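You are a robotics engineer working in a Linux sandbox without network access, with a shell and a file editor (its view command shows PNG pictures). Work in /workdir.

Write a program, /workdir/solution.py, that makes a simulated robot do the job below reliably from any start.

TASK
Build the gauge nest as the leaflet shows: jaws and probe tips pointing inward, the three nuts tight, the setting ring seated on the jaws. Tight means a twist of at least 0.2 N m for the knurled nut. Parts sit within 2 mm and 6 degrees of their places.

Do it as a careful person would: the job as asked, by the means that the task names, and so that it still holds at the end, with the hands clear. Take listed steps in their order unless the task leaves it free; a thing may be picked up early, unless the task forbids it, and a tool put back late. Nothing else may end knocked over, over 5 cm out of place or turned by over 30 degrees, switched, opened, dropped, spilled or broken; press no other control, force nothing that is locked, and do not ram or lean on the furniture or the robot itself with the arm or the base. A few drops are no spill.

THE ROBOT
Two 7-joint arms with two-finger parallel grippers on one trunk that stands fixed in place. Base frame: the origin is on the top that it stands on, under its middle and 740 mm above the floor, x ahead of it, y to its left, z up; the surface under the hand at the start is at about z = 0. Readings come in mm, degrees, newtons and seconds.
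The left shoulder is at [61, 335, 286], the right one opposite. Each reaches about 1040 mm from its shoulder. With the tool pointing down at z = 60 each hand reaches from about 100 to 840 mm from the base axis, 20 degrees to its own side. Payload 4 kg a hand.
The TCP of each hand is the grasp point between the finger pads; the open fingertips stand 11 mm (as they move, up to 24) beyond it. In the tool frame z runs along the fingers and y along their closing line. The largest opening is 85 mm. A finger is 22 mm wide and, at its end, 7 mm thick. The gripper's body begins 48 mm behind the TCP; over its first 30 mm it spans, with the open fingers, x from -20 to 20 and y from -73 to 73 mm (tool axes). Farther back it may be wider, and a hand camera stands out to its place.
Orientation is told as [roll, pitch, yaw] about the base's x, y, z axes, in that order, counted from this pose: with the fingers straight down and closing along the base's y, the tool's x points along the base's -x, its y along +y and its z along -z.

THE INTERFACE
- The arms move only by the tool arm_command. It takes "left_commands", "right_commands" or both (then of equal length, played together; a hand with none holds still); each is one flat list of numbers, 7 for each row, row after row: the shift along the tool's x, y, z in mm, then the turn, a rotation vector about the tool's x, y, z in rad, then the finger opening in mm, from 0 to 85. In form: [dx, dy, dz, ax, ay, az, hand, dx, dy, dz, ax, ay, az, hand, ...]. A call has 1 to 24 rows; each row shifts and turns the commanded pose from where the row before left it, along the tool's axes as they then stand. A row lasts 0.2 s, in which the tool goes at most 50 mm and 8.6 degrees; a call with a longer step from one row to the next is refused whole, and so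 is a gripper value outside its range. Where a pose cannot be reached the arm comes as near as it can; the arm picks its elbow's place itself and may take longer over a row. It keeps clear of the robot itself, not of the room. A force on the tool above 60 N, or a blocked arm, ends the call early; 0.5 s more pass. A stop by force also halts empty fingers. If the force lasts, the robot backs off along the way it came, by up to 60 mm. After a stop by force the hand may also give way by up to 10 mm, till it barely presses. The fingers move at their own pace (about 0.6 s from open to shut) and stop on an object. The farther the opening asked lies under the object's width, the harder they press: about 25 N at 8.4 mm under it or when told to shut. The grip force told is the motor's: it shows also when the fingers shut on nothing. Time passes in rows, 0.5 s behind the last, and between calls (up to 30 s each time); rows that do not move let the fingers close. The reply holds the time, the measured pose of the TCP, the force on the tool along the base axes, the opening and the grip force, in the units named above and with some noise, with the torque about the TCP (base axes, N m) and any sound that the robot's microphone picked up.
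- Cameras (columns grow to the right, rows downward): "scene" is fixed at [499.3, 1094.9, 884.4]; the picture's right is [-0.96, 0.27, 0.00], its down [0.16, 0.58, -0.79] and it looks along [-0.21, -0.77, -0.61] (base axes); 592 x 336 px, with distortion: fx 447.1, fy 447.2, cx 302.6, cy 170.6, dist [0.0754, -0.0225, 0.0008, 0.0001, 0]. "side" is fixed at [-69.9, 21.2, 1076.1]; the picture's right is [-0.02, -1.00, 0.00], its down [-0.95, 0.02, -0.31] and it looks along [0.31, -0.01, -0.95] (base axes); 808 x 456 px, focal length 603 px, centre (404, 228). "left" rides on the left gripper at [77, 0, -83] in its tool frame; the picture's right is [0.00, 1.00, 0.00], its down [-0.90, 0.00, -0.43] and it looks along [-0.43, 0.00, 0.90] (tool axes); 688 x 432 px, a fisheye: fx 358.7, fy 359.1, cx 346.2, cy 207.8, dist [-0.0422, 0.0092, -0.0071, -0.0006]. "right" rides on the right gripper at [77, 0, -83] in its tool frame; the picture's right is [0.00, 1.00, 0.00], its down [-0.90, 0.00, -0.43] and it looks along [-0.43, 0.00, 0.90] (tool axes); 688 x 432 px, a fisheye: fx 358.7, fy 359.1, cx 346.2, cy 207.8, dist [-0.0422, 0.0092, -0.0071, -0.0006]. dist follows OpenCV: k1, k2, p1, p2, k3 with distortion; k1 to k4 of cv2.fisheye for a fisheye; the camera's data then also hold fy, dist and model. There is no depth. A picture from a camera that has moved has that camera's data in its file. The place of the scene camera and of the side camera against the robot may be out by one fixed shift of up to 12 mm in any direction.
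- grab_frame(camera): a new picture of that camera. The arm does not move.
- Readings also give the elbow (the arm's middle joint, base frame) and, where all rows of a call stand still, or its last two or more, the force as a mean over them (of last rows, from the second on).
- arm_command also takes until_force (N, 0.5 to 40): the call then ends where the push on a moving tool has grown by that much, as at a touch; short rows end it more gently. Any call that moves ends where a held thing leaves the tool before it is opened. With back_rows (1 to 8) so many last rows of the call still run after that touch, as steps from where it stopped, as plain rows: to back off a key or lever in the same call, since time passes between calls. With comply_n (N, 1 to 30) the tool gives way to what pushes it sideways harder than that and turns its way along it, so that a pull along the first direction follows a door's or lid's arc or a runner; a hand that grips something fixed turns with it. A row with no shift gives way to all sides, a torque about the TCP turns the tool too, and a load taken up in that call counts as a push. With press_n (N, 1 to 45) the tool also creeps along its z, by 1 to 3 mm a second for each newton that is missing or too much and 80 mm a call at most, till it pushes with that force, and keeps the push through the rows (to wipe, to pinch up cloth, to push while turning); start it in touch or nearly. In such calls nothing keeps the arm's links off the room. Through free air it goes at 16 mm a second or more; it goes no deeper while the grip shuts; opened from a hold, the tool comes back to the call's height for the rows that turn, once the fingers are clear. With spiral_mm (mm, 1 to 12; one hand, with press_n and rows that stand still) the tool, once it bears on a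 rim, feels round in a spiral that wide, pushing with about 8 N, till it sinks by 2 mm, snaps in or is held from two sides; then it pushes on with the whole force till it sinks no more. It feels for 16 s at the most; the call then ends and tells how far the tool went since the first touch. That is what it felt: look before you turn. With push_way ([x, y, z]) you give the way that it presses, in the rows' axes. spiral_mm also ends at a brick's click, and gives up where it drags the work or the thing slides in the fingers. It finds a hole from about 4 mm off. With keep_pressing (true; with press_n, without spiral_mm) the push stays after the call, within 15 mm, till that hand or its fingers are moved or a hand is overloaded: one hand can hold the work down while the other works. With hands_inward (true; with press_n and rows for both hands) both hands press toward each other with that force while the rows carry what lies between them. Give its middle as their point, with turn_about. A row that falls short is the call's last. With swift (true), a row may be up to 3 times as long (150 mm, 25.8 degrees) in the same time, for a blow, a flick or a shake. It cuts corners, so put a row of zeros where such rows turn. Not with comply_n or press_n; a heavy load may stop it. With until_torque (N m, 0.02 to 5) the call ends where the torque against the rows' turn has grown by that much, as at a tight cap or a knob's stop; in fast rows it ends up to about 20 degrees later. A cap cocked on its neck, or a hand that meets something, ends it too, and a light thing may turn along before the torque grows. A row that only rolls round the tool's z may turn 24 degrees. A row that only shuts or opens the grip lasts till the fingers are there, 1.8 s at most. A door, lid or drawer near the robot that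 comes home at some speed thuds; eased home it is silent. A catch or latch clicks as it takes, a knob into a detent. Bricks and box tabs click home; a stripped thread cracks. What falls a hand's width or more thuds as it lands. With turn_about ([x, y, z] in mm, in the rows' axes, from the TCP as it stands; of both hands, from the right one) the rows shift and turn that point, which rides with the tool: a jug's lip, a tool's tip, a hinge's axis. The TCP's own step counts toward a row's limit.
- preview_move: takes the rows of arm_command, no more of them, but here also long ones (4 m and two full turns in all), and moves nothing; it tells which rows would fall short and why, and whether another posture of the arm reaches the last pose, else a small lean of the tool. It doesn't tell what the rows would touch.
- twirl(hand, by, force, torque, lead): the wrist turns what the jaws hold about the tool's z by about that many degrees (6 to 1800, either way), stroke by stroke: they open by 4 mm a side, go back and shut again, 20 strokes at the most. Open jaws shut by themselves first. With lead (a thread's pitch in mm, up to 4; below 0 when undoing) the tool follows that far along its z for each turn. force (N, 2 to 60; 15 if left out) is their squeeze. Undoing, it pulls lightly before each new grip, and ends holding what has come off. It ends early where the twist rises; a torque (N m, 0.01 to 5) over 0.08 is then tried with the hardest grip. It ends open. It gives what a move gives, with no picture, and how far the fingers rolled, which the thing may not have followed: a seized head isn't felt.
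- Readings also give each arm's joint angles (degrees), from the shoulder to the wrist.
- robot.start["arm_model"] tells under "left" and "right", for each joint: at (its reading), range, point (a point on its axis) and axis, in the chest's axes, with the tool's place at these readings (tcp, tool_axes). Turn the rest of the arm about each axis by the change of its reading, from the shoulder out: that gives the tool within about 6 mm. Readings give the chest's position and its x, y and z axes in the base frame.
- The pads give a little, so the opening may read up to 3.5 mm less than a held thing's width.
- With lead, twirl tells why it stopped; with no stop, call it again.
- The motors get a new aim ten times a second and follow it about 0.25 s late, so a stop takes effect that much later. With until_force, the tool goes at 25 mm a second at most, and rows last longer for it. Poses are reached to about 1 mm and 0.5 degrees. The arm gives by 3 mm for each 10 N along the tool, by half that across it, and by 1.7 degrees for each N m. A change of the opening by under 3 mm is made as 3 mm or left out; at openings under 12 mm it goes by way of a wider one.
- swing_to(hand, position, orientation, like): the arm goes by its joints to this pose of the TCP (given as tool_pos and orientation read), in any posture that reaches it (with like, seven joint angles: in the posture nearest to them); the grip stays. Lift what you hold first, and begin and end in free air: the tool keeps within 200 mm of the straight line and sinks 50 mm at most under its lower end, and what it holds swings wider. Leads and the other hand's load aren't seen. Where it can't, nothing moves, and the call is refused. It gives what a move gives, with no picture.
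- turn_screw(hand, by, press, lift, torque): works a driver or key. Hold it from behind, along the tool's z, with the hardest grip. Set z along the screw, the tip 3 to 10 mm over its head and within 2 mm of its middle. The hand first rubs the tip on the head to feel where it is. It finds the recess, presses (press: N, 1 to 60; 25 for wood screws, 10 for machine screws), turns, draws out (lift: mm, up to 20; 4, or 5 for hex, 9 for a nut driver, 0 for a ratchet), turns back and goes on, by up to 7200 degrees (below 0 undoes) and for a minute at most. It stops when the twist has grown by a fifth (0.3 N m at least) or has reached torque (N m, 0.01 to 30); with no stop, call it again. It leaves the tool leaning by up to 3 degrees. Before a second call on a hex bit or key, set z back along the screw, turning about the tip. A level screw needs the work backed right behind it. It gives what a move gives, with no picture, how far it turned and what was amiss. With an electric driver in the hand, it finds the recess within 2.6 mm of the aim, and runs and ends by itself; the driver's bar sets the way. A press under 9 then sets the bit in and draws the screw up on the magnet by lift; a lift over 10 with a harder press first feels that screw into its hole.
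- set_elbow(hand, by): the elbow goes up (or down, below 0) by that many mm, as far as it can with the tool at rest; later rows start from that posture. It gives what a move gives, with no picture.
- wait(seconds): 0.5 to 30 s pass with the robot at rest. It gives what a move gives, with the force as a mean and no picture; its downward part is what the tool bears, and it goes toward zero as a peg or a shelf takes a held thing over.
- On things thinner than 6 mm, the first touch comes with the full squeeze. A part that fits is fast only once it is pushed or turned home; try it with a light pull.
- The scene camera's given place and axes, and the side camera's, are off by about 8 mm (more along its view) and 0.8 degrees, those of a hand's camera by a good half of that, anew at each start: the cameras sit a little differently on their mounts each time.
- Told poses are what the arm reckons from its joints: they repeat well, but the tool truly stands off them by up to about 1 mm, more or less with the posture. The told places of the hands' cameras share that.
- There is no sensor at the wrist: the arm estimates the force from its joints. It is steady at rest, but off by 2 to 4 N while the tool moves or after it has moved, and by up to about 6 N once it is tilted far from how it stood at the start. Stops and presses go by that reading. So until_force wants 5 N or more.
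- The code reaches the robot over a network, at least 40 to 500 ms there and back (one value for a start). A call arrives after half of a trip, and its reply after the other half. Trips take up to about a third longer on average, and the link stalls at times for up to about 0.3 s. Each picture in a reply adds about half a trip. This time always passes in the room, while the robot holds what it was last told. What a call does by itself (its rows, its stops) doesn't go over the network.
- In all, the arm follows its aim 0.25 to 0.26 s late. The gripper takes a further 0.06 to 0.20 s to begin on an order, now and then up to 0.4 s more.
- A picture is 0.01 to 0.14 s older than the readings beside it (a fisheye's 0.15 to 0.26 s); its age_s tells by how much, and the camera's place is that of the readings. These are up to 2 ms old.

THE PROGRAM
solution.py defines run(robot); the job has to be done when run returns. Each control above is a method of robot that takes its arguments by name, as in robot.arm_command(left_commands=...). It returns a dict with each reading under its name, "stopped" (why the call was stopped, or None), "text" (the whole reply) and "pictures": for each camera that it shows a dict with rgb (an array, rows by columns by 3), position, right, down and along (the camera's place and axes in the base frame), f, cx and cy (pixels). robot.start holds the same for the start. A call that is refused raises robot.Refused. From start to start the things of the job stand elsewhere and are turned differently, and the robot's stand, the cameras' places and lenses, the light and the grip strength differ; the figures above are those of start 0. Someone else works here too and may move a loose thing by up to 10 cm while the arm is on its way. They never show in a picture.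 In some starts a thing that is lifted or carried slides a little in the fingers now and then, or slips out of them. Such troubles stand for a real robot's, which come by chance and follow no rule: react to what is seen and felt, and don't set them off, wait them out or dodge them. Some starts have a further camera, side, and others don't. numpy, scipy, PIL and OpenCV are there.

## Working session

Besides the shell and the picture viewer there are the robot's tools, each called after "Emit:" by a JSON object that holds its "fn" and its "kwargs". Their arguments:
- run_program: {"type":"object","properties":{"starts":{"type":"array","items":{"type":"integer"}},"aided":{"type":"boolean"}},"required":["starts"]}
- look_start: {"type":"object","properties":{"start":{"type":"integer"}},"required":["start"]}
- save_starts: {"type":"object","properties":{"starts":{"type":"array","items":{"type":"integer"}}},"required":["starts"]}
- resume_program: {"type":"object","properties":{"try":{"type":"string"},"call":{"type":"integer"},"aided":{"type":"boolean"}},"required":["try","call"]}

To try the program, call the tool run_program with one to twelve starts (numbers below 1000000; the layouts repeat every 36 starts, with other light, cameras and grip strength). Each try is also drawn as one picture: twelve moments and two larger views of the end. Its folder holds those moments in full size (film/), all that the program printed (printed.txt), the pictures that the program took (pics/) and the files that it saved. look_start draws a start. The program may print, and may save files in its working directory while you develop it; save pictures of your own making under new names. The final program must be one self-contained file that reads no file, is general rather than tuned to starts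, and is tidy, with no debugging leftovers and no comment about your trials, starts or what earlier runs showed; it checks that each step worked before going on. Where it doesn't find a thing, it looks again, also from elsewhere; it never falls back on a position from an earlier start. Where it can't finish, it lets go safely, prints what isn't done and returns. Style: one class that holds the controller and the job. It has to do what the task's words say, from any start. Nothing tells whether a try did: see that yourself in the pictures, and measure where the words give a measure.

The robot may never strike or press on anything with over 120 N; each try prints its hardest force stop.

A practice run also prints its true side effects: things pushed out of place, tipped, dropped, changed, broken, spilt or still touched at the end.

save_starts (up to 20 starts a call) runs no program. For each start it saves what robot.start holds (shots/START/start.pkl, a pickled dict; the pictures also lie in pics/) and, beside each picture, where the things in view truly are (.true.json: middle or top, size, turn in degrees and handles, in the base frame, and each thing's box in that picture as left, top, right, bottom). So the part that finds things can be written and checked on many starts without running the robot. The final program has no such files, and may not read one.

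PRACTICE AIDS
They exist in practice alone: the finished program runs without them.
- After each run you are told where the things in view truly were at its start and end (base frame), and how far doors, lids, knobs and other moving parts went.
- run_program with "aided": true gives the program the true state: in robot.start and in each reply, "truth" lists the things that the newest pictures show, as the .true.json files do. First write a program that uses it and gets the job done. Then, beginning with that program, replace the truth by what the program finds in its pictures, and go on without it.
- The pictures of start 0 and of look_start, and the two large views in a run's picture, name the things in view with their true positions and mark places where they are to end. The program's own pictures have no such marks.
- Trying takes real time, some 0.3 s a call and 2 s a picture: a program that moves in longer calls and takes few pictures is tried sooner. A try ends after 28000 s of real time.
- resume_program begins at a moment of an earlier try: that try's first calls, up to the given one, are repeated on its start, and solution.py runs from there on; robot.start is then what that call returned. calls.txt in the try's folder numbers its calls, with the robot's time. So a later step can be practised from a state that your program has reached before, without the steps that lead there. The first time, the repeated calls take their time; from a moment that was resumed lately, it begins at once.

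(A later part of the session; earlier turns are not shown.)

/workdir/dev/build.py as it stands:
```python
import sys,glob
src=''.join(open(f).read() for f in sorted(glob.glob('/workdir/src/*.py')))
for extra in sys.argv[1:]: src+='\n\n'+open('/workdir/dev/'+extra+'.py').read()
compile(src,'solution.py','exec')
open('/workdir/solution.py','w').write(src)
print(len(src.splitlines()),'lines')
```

```bash
cd /workdir && python3 dev/build.py >/dev/null; sed -n '/^def make_view/,/^def lens_gain/p;/^def sample/,/^def hidden/p;/^MAP_/,/^def find_plate/p;/^def edge_maps/,/^def inner_points/p' solution.py; sed -n '/def chart/,/def loose/p;/def enter/,/def locate_plate/p' solution.py; grep -n "self.views\|\.views\|phantoms" solution.py | cut -c1-130
```

```text
def make_view(picture):
    """A picture with its camera; pose takes camera axes (right, down, along) to the base frame."""
    u, _, vt = np.linalg.svd(np.array([picture['right'], picture['down'], picture['along']], float).T)
    pose = shift(*picture['position'])
    pose[:3, :3] = u @ vt
    light = 255 * (np.asarray(picture['rgb'], np.float32) / 255) ** 1.4
    image = cv2.GaussianBlur(light, (0, 0), 0.7)
    return Record(image=image, light=image.mean(2), clipped=light.max(2) > 218, pose=pose,
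                  focal=np.array([picture['f'], picture.get('fy', picture['f'])]),
                  centre=np.array([picture['cx'], picture['cy']]),
                  dist=np.array(picture.get('dist', [0.0] * 5)), fisheye=picture.get('model') == 'fisheye', screens=[])


def lens_gain(view, t):
def sample(image, px):
    flat = np.asarray(px, np.float32).reshape(-1, 2)
    padded = np.pad(flat, ((0, -len(flat) % 512 + 512), (0, 0))).reshape(-1, 512, 2)
    values = cv2.remap(image, padded, None, cv2.INTER_LINEAR, borderMode=cv2.BORDER_REPLICATE)
    return values.reshape(-1, *image.shape[2:])[:len(flat)].reshape(px.shape[:-1] + image.shape[2:])


def hidden(points, eye, solids):
MAP_POINTS = np.dstack([np.indices(MAP_SIZE).transpose(1, 2, 0) * CELL + MAP_CORNER, np.zeros(MAP_SIZE)])


def cells_of(points):
    cells = np.clip(np.round((points[..., :2] - MAP_CORNER) / CELL).astype(int), 0, np.array(MAP_SIZE) - 1)
    return cells[..., 0], cells[..., 1]


def fill(chart, corners, value):
    outline = cv2.convexHull(np.round(16 * (corners[:, 1::-1] - MAP_CORNER[::-1]) / CELL).astype(np.int32))
    cv2.fillConvexPoly(chart, outline, value, shift=4)


def heights_of(things):
    """The map of heights for pairs of a shape and its pose."""
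    heights = np.zeros(MAP_SIZE, np.int16)
    solids = [carry(pose, corners) for shape, pose in things for corners in shape.corners]
    for corners in sorted(solids, key=lambda corners: corners[:, 2].max()):
        fill(heights, corners, int(np.ceil(corners[:, 2].max())))
    return heights


def square(side):
    return np.ones((int(side / CELL) | 1,) * 2, np.uint8)


def bench_extent(bare, shoulders):
    """The least and greatest x and y to which the bench is known to reach; walls may stand right behind."""
    solid = cv2.morphologyEx(bare.astype(np.uint8), cv2.MORPH_OPEN, square(30))
    known = np.vstack([MAP_POINTS[solid > 0], shoulders - 110, shoulders + 110, (640, 0, 0)])
    return known[:, :2].min(0), known[:, :2].max(0)


def unknown_heights(clear, extent):
    """Safe heights for all that is not known to be clear: small things are low, large ones lean back."""
    x, y, taken = MAP_POINTS[..., 0], MAP_POINTS[..., 1], (~clear).astype(np.uint8)
    taken = cv2.morphologyEx(taken, cv2.MORPH_OPEN, square(8))
    low = np.minimum(24 + 1.5 * CELL * cv2.distanceTransform(taken, cv2.DIST_L2, 3), 75)
    whole = taken | (cv2.morphologyEx(clear.astype(np.uint8), cv2.MORPH_OPEN, square(20)) == 0)
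    large = cv2.morphologyEx(whole, cv2.MORPH_OPEN, square(130))
    for _ in range(5):
        large = cv2.dilate(large, square(20)) & whole
    foot = cv2.erode(np.maximum.accumulate(np.where(large, 130, np.maximum(x, 130)), axis=0), np.ones((1, 21)))
    heights = np.where(large & (x > 130), np.minimum(8 + 2.1 * (x - foot), 280), taken * low)
    return np.where((y < extent[0][1]) | (y > extent[1][1]) | (x > extent[1][0]), 2000, heights).astype(np.int16)


def relief_of(heights):
    """For each cell, the greatest height within each of the SPREADS."""
    kernels = [cv2.getStructuringElement(kind, (3, 3)) for kind in (cv2.MORPH_CROSS, cv2.MORPH_RECT)]
    layers = []
    for spread in range(SPREADS[-1] + 1):
        if spread in SPREADS:
            layers.append(heights)
        heights = cv2.dilate(heights, kernels[spread % 2])
    return cv2.merge(layers)


def off_relief(relief, points):
    """Distance of points from all that stands on the bench, and from the bench itself."""
    aside = np.r_[0, SPREADS[:relief.shape[-1]] + 0.5] * CELL
    above = np.maximum(points[..., 2:] - relief[cells_of(points)], 0)
    return np.minimum(np.hypot(aside[:-1], above).min(-1), aside[-1])


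# ---------------------------------------------------------------- colours

def chroma_of(view):
    """For each pixel: how green and how blue it is, whatever its brightness."""
    light = np.log(cv2.GaussianBlur(view.image, (0, 0), 0.8) + 4)
    return light @ np.array([[-0.7, 1.0, -0.3], [-1.0, 0.0, 1.0]], np.float32).T


def bench_tint(view):
    """The bench's chroma in this camera: that of the greenest large surface in a wide view."""
    chroma = chroma_of(view)[(view.light > 25) & ~view.clipped]
    counts, greens, blues = np.histogram2d(*chroma.T, bins=120, range=((-0.3, 0.3), (-0.8, 0.8)))
    counts = cv2.GaussianBlur(counts, (0, 0), 1.5)
    peaks = np.argwhere((counts == cv2.dilate(counts, np.ones((7, 7)))) & (counts > 0.08 * counts.max()))
    green, blue = peaks[peaks[:, 0].argmax()]
    return np.array([greens[green:green + 2].mean(), blues[blue:blue + 2].mean()], np.float32)


def colours_of(view, tint):
    """For each pixel, from 0 to 1: how much it looks like the bench and like each of the parts' colours."""
    green, blue = cv2.split(chroma_of(view) - tint)
    bench = ramp(green, -0.055, -0.03) * ramp(green, 0.09, 0.06) * ramp(np.abs(blue), 0.16, 0.1)
    return {'bench': bench * ramp(view.light, 8, 16) * ~view.clipped,
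            'brass': ramp(blue, -0.35, -0.7) * ramp(green, -0.6, -0.4) * ramp(green, 0.3, 0.15),
            'blue': ramp(blue, 0.25, 0.6),
            'green': ramp(green, 0.08, 0.2) * ramp(blue, 0.15, 0.0) * ramp(blue, -0.65, -0.45),
            'grey': ramp(green, -0.03, -0.055) * ramp(np.abs(blue + 0.04), 0.3, 0.2)}


def open_pixels(view):
    """Which pixels the gripper and the robot's own body leave free."""
    height, width = view.clipped.shape
    px = np.dstack(np.meshgrid(np.arange(1.5, width, 4), np.arange(1.5, height, 4)))
    points = on_level(view, px, 0.0).reshape(-1, 3)
    free = in_picture(view, px, 1) & ~hidden(points, view.pose[:3, 3], view.screens).reshape(px.shape[:2])
    return cv2.resize(free.astype(np.float32), (width, height), interpolation=cv2.INTER_LINEAR)


def seen_on_map(view):
    """Which cells of the map the view shows well, and which it shows to be bare bench."""
    px, rays = project(view, MAP_POINTS), view.pose[:3, 3] - MAP_POINTS
    ranges = np.linalg.norm(rays, axis=-1)
    shown = in_picture(view, px) & (sample(view.free, px) > 0.9) & (rays[..., 2] > 0.55 * ranges)
    bench = cv2.morphologyEx(view.colours['bench'], cv2.MORPH_OPEN, np.ones((5, 5)))
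    return shown & (ranges < 580) & (rays[..., 2] > 0.68 * ranges), shown & (sample(bench, px) > 0.5)


def round_kernel(inner, outer, cell):
    reach = int(outer / cell)
    radius = cell * np.hypot(*np.mgrid[-reach:reach + 1, -reach:reach + 1])
    inside = (radius >= inner) & (radius <= outer)
    return (inside / inside.sum()).astype(np.float32)


def find_plate(views, seen, bare):
def edge_maps(view):
    """For eight directions: how near each pixel lies to an image edge across that direction."""
    if not hasattr(view, 'edges'):
        gx, gy = (cv2.Sobel(view.image, -1, *order, scale=0.125) for order in ((1, 0), (0, 1)))
        gain = 80 / (12 + cv2.blur(view.light, (5, 5)))
        slopes = [gain * np.linalg.norm(gx * float(np.cos(a)) + gy * float(np.sin(a)), axis=2)
                  for a in np.arange(8) * np.pi / 8]
        slack = np.ones((max(int(2.2 * view.focal[0] / view.pose[2, 3]) | 1, 1),) * 2)
        view.edges = np.array([cv2.blur(cv2.dilate(ramp(slopes[k] - 0.7 * slopes[k - 4], 1.5, 9), slack), (3, 3))
                               for k in range(8)], np.float16)
    return view.edges


def inner_points(shape):
    def chart(self, views):
        for view in views:
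            seen, bare = seen_on_map(view)
            self.seen |= seen
            self.bare |= bare
        self.update_relief()

    def redraw_map(self):
        """Draws the map anew from the kept views, with the cameras as they are known now."""
        self.seen, self.bare = np.zeros(MAP_SIZE, bool), np.zeros(MAP_SIZE, bool)
        for view in self.views:
            view.pose = view.tool @ self.mount[view.hand]
        self.chart(self.views)

    def update_relief(self):
        plate = heights_of([] if self.plate is None else [(PLATE, self.plate)])
        clear = np.any([self.bare, cv2.dilate(plate, square(24)) > 0, *map(shade_of, self.parts)], axis=0)
        self.fixtures = np.maximum(plate, unknown_heights(clear, bench_extent(self.bare, self.shoulders)))
        self.relief = self.relief_without(None)

    def relief_without(self, but):
        parts = [(SHAPES[part.kind], part.pose) for part in self.parts if part is not but]
        return relief_of(np.maximum(self.fixtures, heights_of(parts)))

    # ---- keeping track of the parts

    def loose(self, kind=None):
    def enter(self, find):
        """Lists a find unless a better one is listed in its place; of each kind only the best are kept."""
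        rivals = self.rivals(find, self.parts)
        if find.score < DOUBTFUL or (find.score < SURE and self.rivals(find, self.phantoms)):
            return
        if any(rival.seat is not None or rival.score > find.score for rival in rivals):
            return
        for rival in rivals:
            self.forget(rival)
        self.parts.append(find)
        if len(self.loose(find.kind)) > len(self.free_seats(find.kind)):
            self.forget(min(self.loose(find.kind), key=lambda part: part.score))

    def take_stock(self, view, kinds):
        for kind in kinds:
            for find in parts_in(view, kind, self.plate, self.bench_region(0), KINDS[kind].rests[:1]):
                self.enter(find)
        self.update_relief()

    def bench_region(self, margin):
        region = cv2.morphologyEx(self.bare.astype(np.uint8), cv2.MORPH_CLOSE, square(100))
        return (cv2.dilate(region, square(margin)) > 0) | (off_plate(self.plate, MAP_POINTS) < 0)

    def candidates(self, view, least):
        """The few things in a view that look most like a missing part, however it may lie."""
        sure = [part for part in self.parts if part.score >= SURE]
        finds = [find for kind in self.missing(SURE)
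                 for find in parts_in(view, kind, self.plate, self.bench_region(40), KINDS[kind].rests)
                 if find.score > least and not self.rivals(find, sure + self.phantoms * (find.score < SURE))]
        return sorted(finds, key=lambda find: -find.score)[:4]

    def follow_up(self, view):
        """Goes to look closely at what may be a missing part, and lists it if that bears it out."""
        for find in self.candidates(view, 0.45):
            if find.kind in self.missing(SURE) and (closer := self.inspect(foot_of(find.pose), 260, find.views)):
                self.refine(find, closer)
                self.enter(find)
                self.phantoms += [find] * (find.score < DOUBTFUL)
        self.update_relief()

    def refine(self, part, view):
        """Locates a part anew with one more view; it may turn out to rest otherwise, or to lean on something."""
        kind, traits, views = part.kind, KINDS[part.kind], [*part.views[-2:], view]
        pose, score = fit_part([view], kind, part.pose, self.plate, reaches=(8, 5, 3, 2, 2))
        leaning = not any(np.linalg.norm(pose[2] - (shift(z=level) @ grounded(kind, rest))[2]) < 0.1
                          for level in (0, PLATE_TOP) for rest in traits.rests)
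        if score < 1.05 or leaning or kind == 'nut':
            px = project(view, carry(pose if score >= DOUBTFUL else part.pose, traits.mark))
            resting, merit = fit_resting(view, kind, px, self.plate, traits.rests)
            better = merit > max(score + (-0.1 if leaning else 0.04), DOUBTFUL)
            if better and (score < DOUBTFUL or not lie_alike(kind, pose, resting)):
                pose, score = resting, merit
        if len(views) > 1 and self.relief_without(part)[cells_of(corners_of(kind, pose))][:, 6].any():
            start, seen_in = (pose, view) if score >= max(part.score - 0.1, DOUBTFUL) else (part.pose, views[-2])
            fits = [fit for fit in fits_propped(views, kind, start, seen_in, self.plate) if self.has_room(kind, fit[0])]
            propped, merit = max(fits, key=lambda fit: fit[1], default=(pose, 0.0))
            if (merit > self.has_room(kind, pose) * fit_part(views, kind, pose, self.plate)[1] + 0.08
                    and (score < DOUBTFUL or not lie_alike(kind, pose, propped))):
                pose, score = propped, merit
        part.score = score * self.has_room(kind, pose)
        if part.score >= DOUBTFUL:
            part.pose, part.views = pose, views

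    def sweep(self, focus, done):
        """Gives views of the bench that this hand has within reach, from a focus outward, but for the points done()."""
        points, tried = MAP_POINTS[::10, ::10], np.zeros(MAP_SIZE, bool)[::10, ::10]
        within = np.linalg.norm(points[..., :2] - self.arms[self.hand].shoulder[:2], axis=-1) < 830
        within &= ~np.any([off_solid(points + 5 * Z, pillar) < 10 for pillar in self.pillars], axis=0)
        for _ in range(20):
            near_bench = cv2.dilate(self.bare.astype(np.uint8), square(100))[::10, ::10] > 0
            wanted = within & near_bench & ~self.seen[::10, ::10] & ~tried & ~done(points)
            crowd = cv2.GaussianBlur(wanted.astype(np.float32), (0, 0), 5) * wanted
            if crowd.max() < 0.06:
                return
            crowd *= (crowd >= 0.06) / (150 + np.linalg.norm(points - focus(), axis=-1)) ** 2
            point = points[np.unravel_index(crowd.argmax(), crowd.shape)]
            tried |= np.linalg.norm(points - point, axis=-1) < 70
            yield from filter(None, [self.inspect(point, 430)])

    def survey(self):
        """Looks over the bench until the plate, all parts and their surroundings have been seen."""
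        def focus():
            if self.calibrated:
                return self.plate[:3, 3] - 200 * Y
            return self.arms[self.hand].shoulder * [1, 0.5, 0] + 250 * X

        def done(points):
            aside = np.all([np.linalg.norm(points - part.pose[:3, 3], axis=-1) > 170 for part in self.parts], axis=0)
            return (points[..., 0] <= 0) | (aside & (not self.missing(SURE)))
        for view in self.sweep(focus, done):
            views = [view]
            if not self.calibrated:
                self.views.append(view)
                views = self.views if self.locate_plate() else []
            for view in views:
                if view.hand in self.calibrated:
                    self.take_stock(view, KINDS)

    def locate_plate(self):
788:    if part.views:
789:        eye = part.views[-1].pose[:3, 3]
1161:        self.mount, self.tint, self.calibrated, self.spared, self.views = {}, {}, set(), set(), []
1162:        self.plate, self.parts, self.phantoms, self.held, self.lost_at = None, [], [], None, None
1167:            self.views.append(self.study(hand, view))
1432:            self.views += views
1459:        for view in self.views:
1461:        self.chart(self.views)
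1492:        view = find.views[-1]
1509:        if find.score < DOUBTFUL or (find.score < SURE and self.rivals(find, self.phantoms)):
1534:                 if find.score > least and not self.rivals(find, sure + self.phantoms * (find.score < SURE))]
1540:            if find.kind in self.missing(SURE) and (closer := self.inspect(foot_of(find.pose), 260, find.views)):
1543:                self.phantoms += [find] * (find.score < DOUBTFUL)
1548:        kind, traits, views = part.kind, KINDS[part.kind], [*part.views[-2:], view]
1567:            part.pose, part.views = pose, views
1598:                self.views.append(view)
1599:                views = self.views if self.locate_plate() else []
1605:        self.plate = find_plate(self.views, self.seen, self.bare)
1846:            self.phantoms.append(part)
2041:                     if len(self.misses_on(part)) >= 2 and part.score >= 0.7 and len(part.views) > 1]
2048:            if view := self.examine(foot_of(part.pose), 260, part.views):
```

```bash
cd /workdir && ls -la && wc -l solution.py src/* && free -m && grep -n "phantoms\|self\.views\|\.views" solution.py
```

```text
total 356
drwxr-xr-x   9 agent agent   4096 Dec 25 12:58 .
drwxr-xr-x  22 root  root    4096 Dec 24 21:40 ..
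drwxr-xr-x   2 agent agent   4096 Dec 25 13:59 dev
-rw-r--r--   1 agent agent 105311 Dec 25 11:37 final_041.py
-rw-r--r--   1 agent agent 106616 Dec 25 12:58 final_044.py
drwxr-xr-x   2 agent agent   4096 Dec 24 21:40 pics
drwxr-xr-x 138 agent agent   4096 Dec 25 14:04 runs
drwxr-xr-x  38 agent agent   4096 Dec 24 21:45 shots
-rw-r--r--   1 agent agent 107019 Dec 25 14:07 solution.py
drwxr-xr-x   2 agent agent   4096 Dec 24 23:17 src
drwxr-xr-x   3 agent agent   4096 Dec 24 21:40 start0
drwxr-xr-x   2 agent agent   4096 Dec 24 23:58 v
  2114 solution.py
    79 src/a_head.py
    61 src/b_shape0.py
   142 src/b_shape1.py
   170 src/c_vision.py
   141 src/d_arm.py
    69 src/e_room.py
   302 src/f_find.py
   175 src/f_grasp.py
   332 src/g_motion.py
   211 src/h_stock.py
   432 src/i_job.py
  4228 total
               total        used        free      shared  buff/cache   available
Mem:            3984         346        3492          13         389        3637
Swap:              0           0           0
788:    if part.views:
789:        eye = part.views[-1].pose[:3, 3]
1161:        self.mount, self.tint, self.calibrated, self.spared, self.views = {}, {}, set(), set(), []
1162:        self.plate, self.parts, self.phantoms, self.held, self.lost_at = None, [], [], None, None
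1167:            self.views.append(self.study(hand, view))
1432:            self.views += views
1459:        for view in self.views:
1461:        self.chart(self.views)
1492:        view = find.views[-1]
1509:        if find.score < DOUBTFUL or (find.score < SURE and self.rivals(find, self.phantoms)):
1534:                 if find.score > least and not self.rivals(find, sure + self.phantoms * (find.score < SURE))]
1540:            if find.kind in self.missing(SURE) and (closer := self.inspect(foot_of(find.pose), 260, find.views)):
1543:                self.phantoms += [find] * (find.score < DOUBTFUL)
1548:        kind, traits, views = part.kind, KINDS[part.kind], [*part.views[-2:], view]
1567:            part.pose, part.views = pose, views
1598:                self.views.append(view)
1599:                views = self.views if self.locate_plate() else []
1605:        self.plate = find_plate(self.views, self.seen, self.bare)
1846:            self.phantoms.append(part)
2041:                     if len(self.misses_on(part)) >= 2 and part.score >= 0.7 and len(part.views) > 1]
2048:            if view := self.examine(foot_of(part.pose), 260, part.views):
```

```bash
cd /workdir && sed -n 1,460p solution.py
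```

```text
"""Builds the gauge nest: jaws, nuts, cradles, probes and the setting ring, in the leaflet's order.

Lengths are in mm and poses are 4 x 4 matrices, in the base frame unless a name says otherwise.
The hand cameras are calibrated on the nest plate; parts are found by colour and located by
fitting edge models; arm postures are planned against a model of the bench.
"""
import collections
import heapq
import itertools
from types import SimpleNamespace as Record

import cv2
import numpy as np
from scipy.spatial import ConvexHull
from scipy.spatial.transform import Rotation

HANDS, OTHER = ('left', 'right'), {'left': 'right', 'right': 'left'}
X, Y, Z = np.eye(3)


# ---------------------------------------------------------------- poses

def shift(x=0.0, y=0.0, z=0.0):
    pose = np.eye(4)
    pose[:3, 3] = x, y, z
    return pose


def turn(axis, degrees):
    pose = np.eye(4)
    pose[:3, :3] = cv2.Rodrigues(np.asarray(axis, float) * np.radians(degrees))[0]
    return pose


def nudge(six):
    """The pose of a shift (mm) and a rotation vector (degrees)."""
    return shift(*six[:3]) @ turn(six[3:], 1.0)


def inverse(pose):
    out = np.eye(4)
    out[:3, :3] = pose[:3, :3].T
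    out[:3, 3] = -pose[:3, :3].T @ pose[:3, 3]
    return out


def carry(pose, points):
    return np.asarray(points, float) @ pose[:3, :3].T + pose[:3, 3]


def rotation_between(a, b):
    """Rotation vector (degrees, in a's axes) that takes pose a to pose b."""
    return np.degrees(Rotation.from_matrix(a[:3, :3].T @ b[:3, :3]).as_rotvec())


def angle_between(a, b):
    return float(np.linalg.norm(rotation_between(a, b)))


def distance(a, b):
    return float(np.linalg.norm(a[:3, 3] - b[:3, 3]))


def foot_of(pose):
    """The point of the bench under a pose."""
    return pose[:3, 3] * [1, 1, 0]


def unit(v):
    return v / np.maximum(np.linalg.norm(v, axis=-1, keepdims=True), 1e-9)


def ramp(values, zero, one):
    return np.clip((values - zero) / (one - zero), 0, 1)


DOWN = turn(Y, 180)          # the tool pointing straight down, at orientation [0, 0, 0]


# ---------------------------------------------------------------- shapes

def new_shape():
    return Record(points=np.zeros((0, 3)), tangents=np.zeros((0, 3)), rods=[], solids=[], corners=[])


def add_edges(shape, points, tangents):
    shape.points = np.vstack([shape.points, points])
    shape.tangents = np.vstack([shape.tangents, np.broadcast_to(tangents, np.shape(points))])


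def spaced(length, gap):
    count = max(1, round(length / gap + 0.01))
    return (np.arange(count) + 0.5) / count


def add_line(shape, a, b, gap=2.0):
    a, b = np.array(a, float), np.array(b, float)
    add_edges(shape, a + spaced(np.linalg.norm(b - a), gap)[:, None] * (b - a), unit(b - a))


def add_loop(shape, corners, gap=2.0):
    for a, b in zip(corners, np.roll(corners, -1, 0)):
        add_line(shape, a, b, gap)


def circle(centre, axis, radius, shares):
    first = Y if abs(axis[0]) > 0.5 else X
    angle = 2 * np.pi * np.asarray(shares)[:, None]
    spokes = np.cos(angle) * first + np.sin(angle) * np.cross(axis, first)
    return np.asarray(centre, float) + radius * spokes, np.cross(axis, spokes)


def add_circle(shape, centre, axis, radius, gap=1.5):
    add_edges(shape, *circle(centre, axis, radius, spaced(2 * np.pi * radius, gap)))


def box_corners(xs, ys, zs):
    return np.array(list(itertools.product(xs, ys, zs)), float)


def solid_of(corners, inset=0.15):
    """The planes of the corners' convex hull, set in a little so that it does not hide its own edges."""
    planes = ConvexHull(corners).equations
    return planes[np.unique(planes.round(5), axis=0, return_index=True)[1]] + [0, 0, 0, inset]


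def add_solid(shape, corners):
    shape.solids.append(solid_of(corners))
    shape.corners.append(np.asarray(corners, float))


def add_rod(shape, start, axis, radius, length, gap=1.5, ends=(0, 1)):
    start = np.array(start, float)
    shape.rods.append((start, axis, radius, spaced(length, gap) * length))
    for end in ends:
        add_circle(shape, start + end * length * axis, axis, radius, gap)
    add_solid(shape, np.vstack([circle(start + end * length * axis, axis, radius, np.arange(20) / 20)[0]
                                for end in (0, 1)]))


# The plate's frame lies on the bench under its middle, with x through a stud. A part's x points inward
# when it is fitted, and its frame lies under its middle (a probe's on its axis).
PLATE_RADIUS, PLATE_TOP = 107.6, 12.0
STUD_CIRCLE, STUD_TOP, DOWEL_CIRCLE = 64.0, 35.0, 36.0
CRADLE_CIRCLE, CRADLE_HOLES = 78.0, 9.0
JAW_CIRCLE, JAW_STEP, JAW_WALL = 52.4, 14.0, 23.0
PROBE_LEVEL = 27.2


def rim_shape():
    shape = new_shape()
    for z in (0, PLATE_TOP - 0.2):
        add_circle(shape, (0, 0, z), Z, PLATE_RADIUS, 4)
    add_solid(shape, np.vstack([circle((0, 0, z), Z, PLATE_RADIUS, np.arange(48) / 48)[0]
                                for z in (0, PLATE_TOP - 0.2)]))
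    return shape


def plate_shape():
    shape = rim_shape()
    add_loop(shape, np.array([(x, y, PLATE_TOP) for x, y in ((8, 20), (-8, 20), (-8, -20), (8, -20))]), 1.0)
    for angle in (0, 120, 240):
        spoke = turn(Z, angle)[:3, 0]
        for radius in (DOWEL_CIRCLE, -CRADLE_CIRCLE - CRADLE_HOLES, -CRADLE_CIRCLE + CRADLE_HOLES):
            add_rod(shape, radius * spoke + PLATE_TOP * Z, Z, 2.45, 6.5, 1.0, ends=(0,))
        add_solid(shape, np.vstack([circle(STUD_CIRCLE * spoke + z * Z, Z, 3.2, np.arange(8) / 8)[0]
                                    for z in (PLATE_TOP, STUD_TOP)]))
    for side in (-1, 1):
        add_line(shape, (side * 127.7, -11.8, 4), (side * 127.7, 11.8, 4))
        for y in (-11.8, 11.8):
            add_line(shape, (side * 109, y, 4), (side * 127.7, y, 4))
        add_solid(shape, box_corners((side * 100, side * 127.7), (-11.8, 11.8), (0, 4)))
        add_solid(shape, box_corners((side * 113, side * 123), (-5, 5), (0, 9)))
    return shape


def jaw_shape():
    shape, half, end = new_shape(), 10.85, 24.45
    wall = [(11.9, JAW_STEP), (11.9, 19), (8.85, JAW_WALL), (3.35, JAW_WALL), (3.35, JAW_STEP)]
    profile = [(-end, 0), (end, 0), (end, JAW_STEP - 0.2)] + wall + [(-end, JAW_STEP - 0.2)]
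    for y in (-half, half):
        add_loop(shape, np.array([(x, y, z) for x, z in profile]))
    for x, z in profile:
        add_line(shape, (x, -half, z), (x, half, z))
    add_solid(shape, box_corners((-end, end), (-half, half), (0, JAW_STEP - 0.2)))
    add_solid(shape, [(x, y, z) for x, z in wall[1:4] + [(3.35, 0), (11.9, 0)] for y in (-half, half)])
    for radius, hole in ((STUD_CIRCLE, 3.5), (DOWEL_CIRCLE, 2.85)):
        for z in (0, JAW_STEP - 0.2):
            add_circle(shape, (JAW_CIRCLE - radius, 0, z), Z, hole, 0.8)
    return shape


def boss_shape():
    shape = new_shape()
    add_rod(shape, (0, 0, 0), Z, 8.2, 3.3, ends=(0,))
    return shape


def nut_shape():
    shape = boss_shape()
    add_rod(shape, (0, 0, 4.5), Z, 12.7, 8, ends=(0,))
    for rim, bore in ((3.3, 0.1), (13.9, 12.5)):
        add_circle(shape, (0, 0, rim), Z, 11.9)
        add_circle(shape, (0, 0, bore), Z, 3.3, 0.7)
    shape.corners.append(circle((0, 0, 14), Z, 11.9, np.arange(20) / 20)[0])
    return shape


def cradle_shape():
    shape, half, end, inner, floor = new_shape(), 11.8, 22.85, 14.85, 12.0
    post = [(half, 35.2), (7.3, 35.2), (4.3, 31.3), (4.3, 23.3)]
    fork = post + [(-y, z) for y, z in post[::-1]]
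    for side in (-1, 1):
        add_loop(shape, np.array([(side * end, y, z) for y, z in fork + [(-half, 0), (half, 0)]]))
        add_loop(shape, np.array([(side * inner, y, z) for y, z in fork + [(-half, floor), (half, floor)]]))
        for y, z in fork:
            add_line(shape, (side * inner, y, z), (side * end, y, z))
        add_line(shape, (-end, side * half, 0), (end, side * half, 0))
        add_line(shape, (-inner, side * half, floor), (inner, side * half, floor))
        for z in (0, floor):
            add_circle(shape, (side * CRADLE_HOLES, 0, z), Z, 2.95, 0.8)
        add_solid(shape, box_corners((side * inner, side * end), (-half, half), (0, 23.3)))
        for flank in (-1, 1):
            add_solid(shape, [(side * x, flank * y, z) for x in (inner, end)
                              for y, z in post[:3] + [(4.3, 0), (half, 0)]])
    add_solid(shape, box_corners((-end, end), (-half, half), (0, floor)))
    return shape


def probe_shape():
    shape = new_shape()
    for start, end, radius, ends in ((-35.6, -26.5, 5.4, (0, 1)), (-26.5, -13.5, 3.75, ()),
                                     (-13.5, 13.5, 6.9, (0, 1)), (13.5, 25.7, 3.75, (1,)), (25.7, 33.2, 2.0, (1,))):
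        add_rod(shape, (start, 0, 0), X, radius, end - start, ends=ends)
    return shape


def ring_shape():
    shape = new_shape()
    for z in (0, 26):
        for radius in (39.3, 30.6):
            add_circle(shape, (0, 0, z), Z, radius, 3)
    shape.rods.append((np.zeros(3), Z, 40.0, spaced(26, 3) * 26))
    for k in range(12):
        add_solid(shape, np.vstack([circle((0, 0, z), Z, radius, np.array([k, k + 1]) / 12)[0]
                                    for z in (0, 26) for radius in (39.3, 31.6)]))
    return shape


PLATE_RIM, PLATE, NUT_BOSS = rim_shape(), plate_shape(), boss_shape()
SHAPES = {'jaw': jaw_shape(), 'nut': nut_shape(), 'cradle': cradle_shape(), 'probe': probe_shape(),
          'ring': ring_shape()}


def seats_of(kind):
    """The places of this kind of part in the plate's frame."""
    if kind == 'ring':
        return [shift(z=PLATE_TOP + JAW_STEP)]
    first, radius, level = {'jaw': (0, JAW_CIRCLE, 0), 'nut': (0, STUD_CIRCLE, JAW_STEP),
                            'cradle': (60, CRADLE_CIRCLE, 0), 'probe': (60, CRADLE_CIRCLE, PROBE_LEVEL)}[kind]
    return [turn(Z, first + 120 * k) @ shift(radius, 0, PLATE_TOP + level) @ turn(Z, 180) for k in range(3)]


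# ---------------------------------------------------------------- the gripper, in tool axes

def tip_reach(opening):
    """How far the fingertips stand beyond the TCP."""
    return float(np.interp(opening, [0, 14, 26, 40, 60, 72, 85], [24.1, 24.0, 23.8, 22.5, 18.8, 15.5, 10.7]))


def finger_screens(opening):
    """Solids that cover the gripper, as far as its camera sees it."""
    half, tip, solids = opening / 2, tip_reach(opening), []
    for side in (-1, 1):
        pad = box_corners((-11.7, 11.7), (side * (half + 0.3), side * (half + 8)), (tip - 40, tip + 1))
        link = box_corners((-10, 10), (side * (half + 5), side * (half + 17)), (tip - 45, tip - 5))
        solids += [solid_of(pad), solid_of(link)]
        solids.append(solid_of(box_corners((-23, 23), (side * (half - 2), side * (half + 34)), (-90, tip - 36))))
    solids.append(solid_of(box_corners((-26, 26), (-60, 60), (-90, -38))))
    return solids


# ---------------------------------------------------------------- pictures

def make_view(picture):
    """A picture with its camera; pose takes camera axes (right, down, along) to the base frame."""
    u, _, vt = np.linalg.svd(np.array([picture['right'], picture['down'], picture['along']], float).T)
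    pose = shift(*picture['position'])
    pose[:3, :3] = u @ vt
    light = 255 * (np.asarray(picture['rgb'], np.float32) / 255) ** 1.4
    image = cv2.GaussianBlur(light, (0, 0), 0.7)
    return Record(image=image, light=image.mean(2), clipped=light.max(2) > 218, pose=pose,
                  focal=np.array([picture['f'], picture.get('fy', picture['f'])]),
                  centre=np.array([picture['cx'], picture['cy']]),
                  dist=np.array(picture.get('dist', [0.0] * 5)), fisheye=picture.get('model') == 'fisheye', screens=[])


def lens_gain(view, t):
    k, t2 = view.dist, t * t
    return 1 + t2 * (k[0] + t2 * (k[1] + (t2 * (k[2] + t2 * k[3]) if view.fisheye else 0)))


def pixels(view, q):
    """Pixels of points given in the camera's axes; what the lens cannot see lands far outside."""
    r = np.maximum(np.hypot(q[..., 0], q[..., 1]), 1e-9)
    angle = np.arctan2(r, q[..., 2])
    t = angle if view.fisheye else np.tan(np.minimum(angle, 1.0))
    radius = np.where(angle < (1.2 if view.fisheye else 0.85), t * lens_gain(view, t), 9.0)
    return q[..., :2] * (radius / r)[..., None] * view.focal + view.centre


def project(view, points):
    return pixels(view, carry(inverse(view.pose), points))


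def on_level(view, px, z):
    """Where the rays of these pixels meet the level z."""
    m = (np.asarray(px, float) - view.centre) / view.focal
    t = radius = np.maximum(np.linalg.norm(m, axis=-1), 1e-9)
    for _ in range(6):
        t = radius / lens_gain(view, np.minimum(t, 1.3))
    angle = t if view.fisheye else np.arctan(t)
    ray = np.concatenate([m * (np.sin(angle) / radius)[..., None], np.cos(angle)[..., None]], -1)
    ray = ray @ view.pose[:3, :3].T
    return view.pose[:3, 3] + ray * ((z - view.pose[2, 3]) / np.minimum(ray[..., 2], -1e-3))[..., None]


def in_picture(view, px, margin=4):
    height, width = view.image.shape[:2]
    inside = (px >= margin).all(-1) & (px[..., 0] < width - margin) & (px[..., 1] < height - margin)
    if view.fisheye:
        inside &= np.linalg.norm((px - view.centre) / view.focal, axis=-1) < 0.93
    return inside


def sample(image, px):
    flat = np.asarray(px, np.float32).reshape(-1, 2)
    padded = np.pad(flat, ((0, -len(flat) % 512 + 512), (0, 0))).reshape(-1, 512, 2)
    values = cv2.remap(image, padded, None, cv2.INTER_LINEAR, borderMode=cv2.BORDER_REPLICATE)
    return values.reshape(-1, *image.shape[2:])[:len(flat)].reshape(px.shape[:-1] + image.shape[2:])


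def hidden(points, eye, solids):
    """Which points a convex solid hides from the eye."""
    out = np.zeros(len(points), bool)
    for solid in solids:
        depth = points @ solid[:, :3].T + solid[:, 3]
        slope = (eye @ solid[:, :3].T + solid[:, 3]) - depth
        cross = -depth / np.where(np.abs(slope) < 1e-9, 1e-9, slope)
        enter = np.where(slope < 0, cross, 0.0).max(1)
        leave = np.where(slope >= 0, cross, 1.0).min(1)
        out |= np.maximum(enter, 0.0) < np.minimum(leave, 1.0)
    return out


def moved_solids(pose, solids):
    back = inverse(pose)
    return [solid @ back for solid in solids]


def contour(shape, eye):
    """Points and directions on the shape's edges and on the flanks of its round rods, seen from eye."""
    points, tangents = [shape.points], [shape.tangents]
    for start, axis, radius, stations in shape.rods:
        across = eye - start - axis * ((eye - start) @ axis)
        lean = min(radius / max(np.linalg.norm(across), 1e-6), 1.0)
        across = unit(across)
        for side in (-1, 1):
            flank = radius * (lean * across + side * np.sqrt(1 - lean ** 2) * np.cross(axis, across))
            points.append(start + flank + stations[:, None] * axis)
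            tangents.append(np.tile(axis, (len(stations), 1)))
    return np.vstack(points), np.vstack(tangents)


def seen_edges(view, shape, pose):
    """The visible contour of a shape at a pose: indices, points, pixels and pixel normals."""
    to_camera = inverse(view.pose) @ pose
    eye = inverse(to_camera)[:3, 3]
    points, tangents = contour(shape, eye)
    q = carry(to_camera, points)
    px = pixels(view, q)
    along = pixels(view, q + 0.1 * tangents @ to_camera[:3, :3].T) - px
    scale = 0.1 * view.focal[0] / np.linalg.norm(q, axis=1)
    own = np.flatnonzero((np.linalg.norm(along, axis=1) > 0.25 * scale) & ~hidden(points, eye, shape.solids))
    index = own[in_picture(view, px[own])]
    index = index[~hidden(carry(pose, points[index]), view.pose[:3, 3], view.screens)]
    return Record(index=index, points=points[index], px=px[index], share=len(index) / max(len(own), 1),
                  normals=unit(along[index])[:, ::-1] * [1, -1])


def match_edges(view, px, normals, reach):
    """For each pixel: how far along its normal the best image edge lies, and how strong that is."""
    steps = np.arange(-reach - 1.0, reach + 1.01, 0.5)
    sideways = normals[:, ::-1] * [1, -1]
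    line = px[:, None] + steps[None, :, None] * normals[:, None]
    profile = sum(sample(view.image, line + k * sideways[:, None]) for k in (-1.2, 0, 1.2)) / 3
    slope = np.linalg.norm(profile[:, 2:] - profile[:, :-2], axis=2)
    slope *= 80 / (12 + profile.mean((1, 2)))[:, None]
    before, here, after = slope[:, :-2], slope[:, 1:-1], slope[:, 2:]
    steps = steps[2:-2]
    worth = np.sqrt(here) * np.exp(-0.5 * (steps / (0.7 * reach)) ** 2) * (here >= before) * (here >= after)
    rows, best = np.arange(len(px)), worth.argmax(1)
    a, b, c = before[rows, best], here[rows, best], after[rows, best]
    offset = steps[best] + 0.25 * np.clip((a - c) / np.minimum(a - 2 * b + c, -1e-6), -1, 1)
    return offset, np.where(worth[rows, best] > 0, b, 0.0)


def edge_support(view, shape, pose):
    """The share of a shape's visible edges that the picture bears out."""
    edges = seen_edges(view, shape, pose)
    if len(edges.px) < 12:
        return 0.0
    offset, strength = match_edges(view, edges.px, edges.normals, 2)
    return float(np.mean(ramp(strength, 2, 10) * (np.abs(offset) < 1.2)))


def fit_edges(scene, spread, reaches=(6, 4, 3, 2, 2)):
    """Fits parameters so that model edges fall on image edges.

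    scene(x) lists (view, shape, pose); x starts at zero, and spread says how far it is expected to go.
    Gives x, and the share of the visible model edges that the pictures bear out.
    """
    x, weak = np.zeros(len(spread)), 1.0 / np.square(spread)
    support = 0.0
    for reach in reaches:
        sights = scene(x)
        edges = [seen_edges(*sight) for sight in sights]
        if sum(len(e.px) for e in edges) < 12:
            return x, 0.0

        def drift(sights_now):
            out = []
            for (view, shape, pose), e in zip(sights_now, edges):
                to_camera = inverse(view.pose) @ pose
                points = contour(shape, inverse(to_camera)[:3, 3])[0][e.index]
                out.append(((pixels(view, carry(to_camera, points)) - e.px) * e.normals).sum(1))
            return np.concatenate(out)

        matches = [match_edges(sight[0], e.px, e.normals, reach) for sight, e in zip(sights, edges) if len(e.px)]
        offset, strength = (np.concatenate(part) for part in zip(*matches))
        jacobian = np.column_stack([drift(scene(x + 1e-3 * d)) / 1e-3 for d in np.eye(len(x))])
        trust = ramp(strength, 2, 10)
        step = np.zeros(len(x))
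        for width in (0.6, 0.4, 0.3, 0.25):
            weight = trust / (1 + ((offset - jacobian @ step) / (width * reach)) ** 2) ** 2
            normal = jacobian.T @ (jacobian * weight[:, None]) + np.diag(weak)
            step = np.linalg.solve(normal, jacobian.T @ (weight * offset) - weak * x)
        x = x + step
        support = float(np.mean(trust * (np.abs(offset - jacobian @ step) < 1.0)))
    return x, support


# ---------------------------------------------------------------- arms

def joint_frames(arm, joints):
    """For rows of joint angles: the motion of each link from the model's own posture (n x 7 x 4 x 4)."""
    angles = np.radians(np.atleast_2d(joints) - arm.at)
    spins = Rotation.from_rotvec((angles[..., None] * arm.axes).reshape(-1, 3)).as_matrix().reshape(-1, 7, 3, 3)
    frames = np.zeros((len(angles), 7, 4, 4))
    frames[..., :3, :3], frames[..., 3, 3] = spins, 1
```

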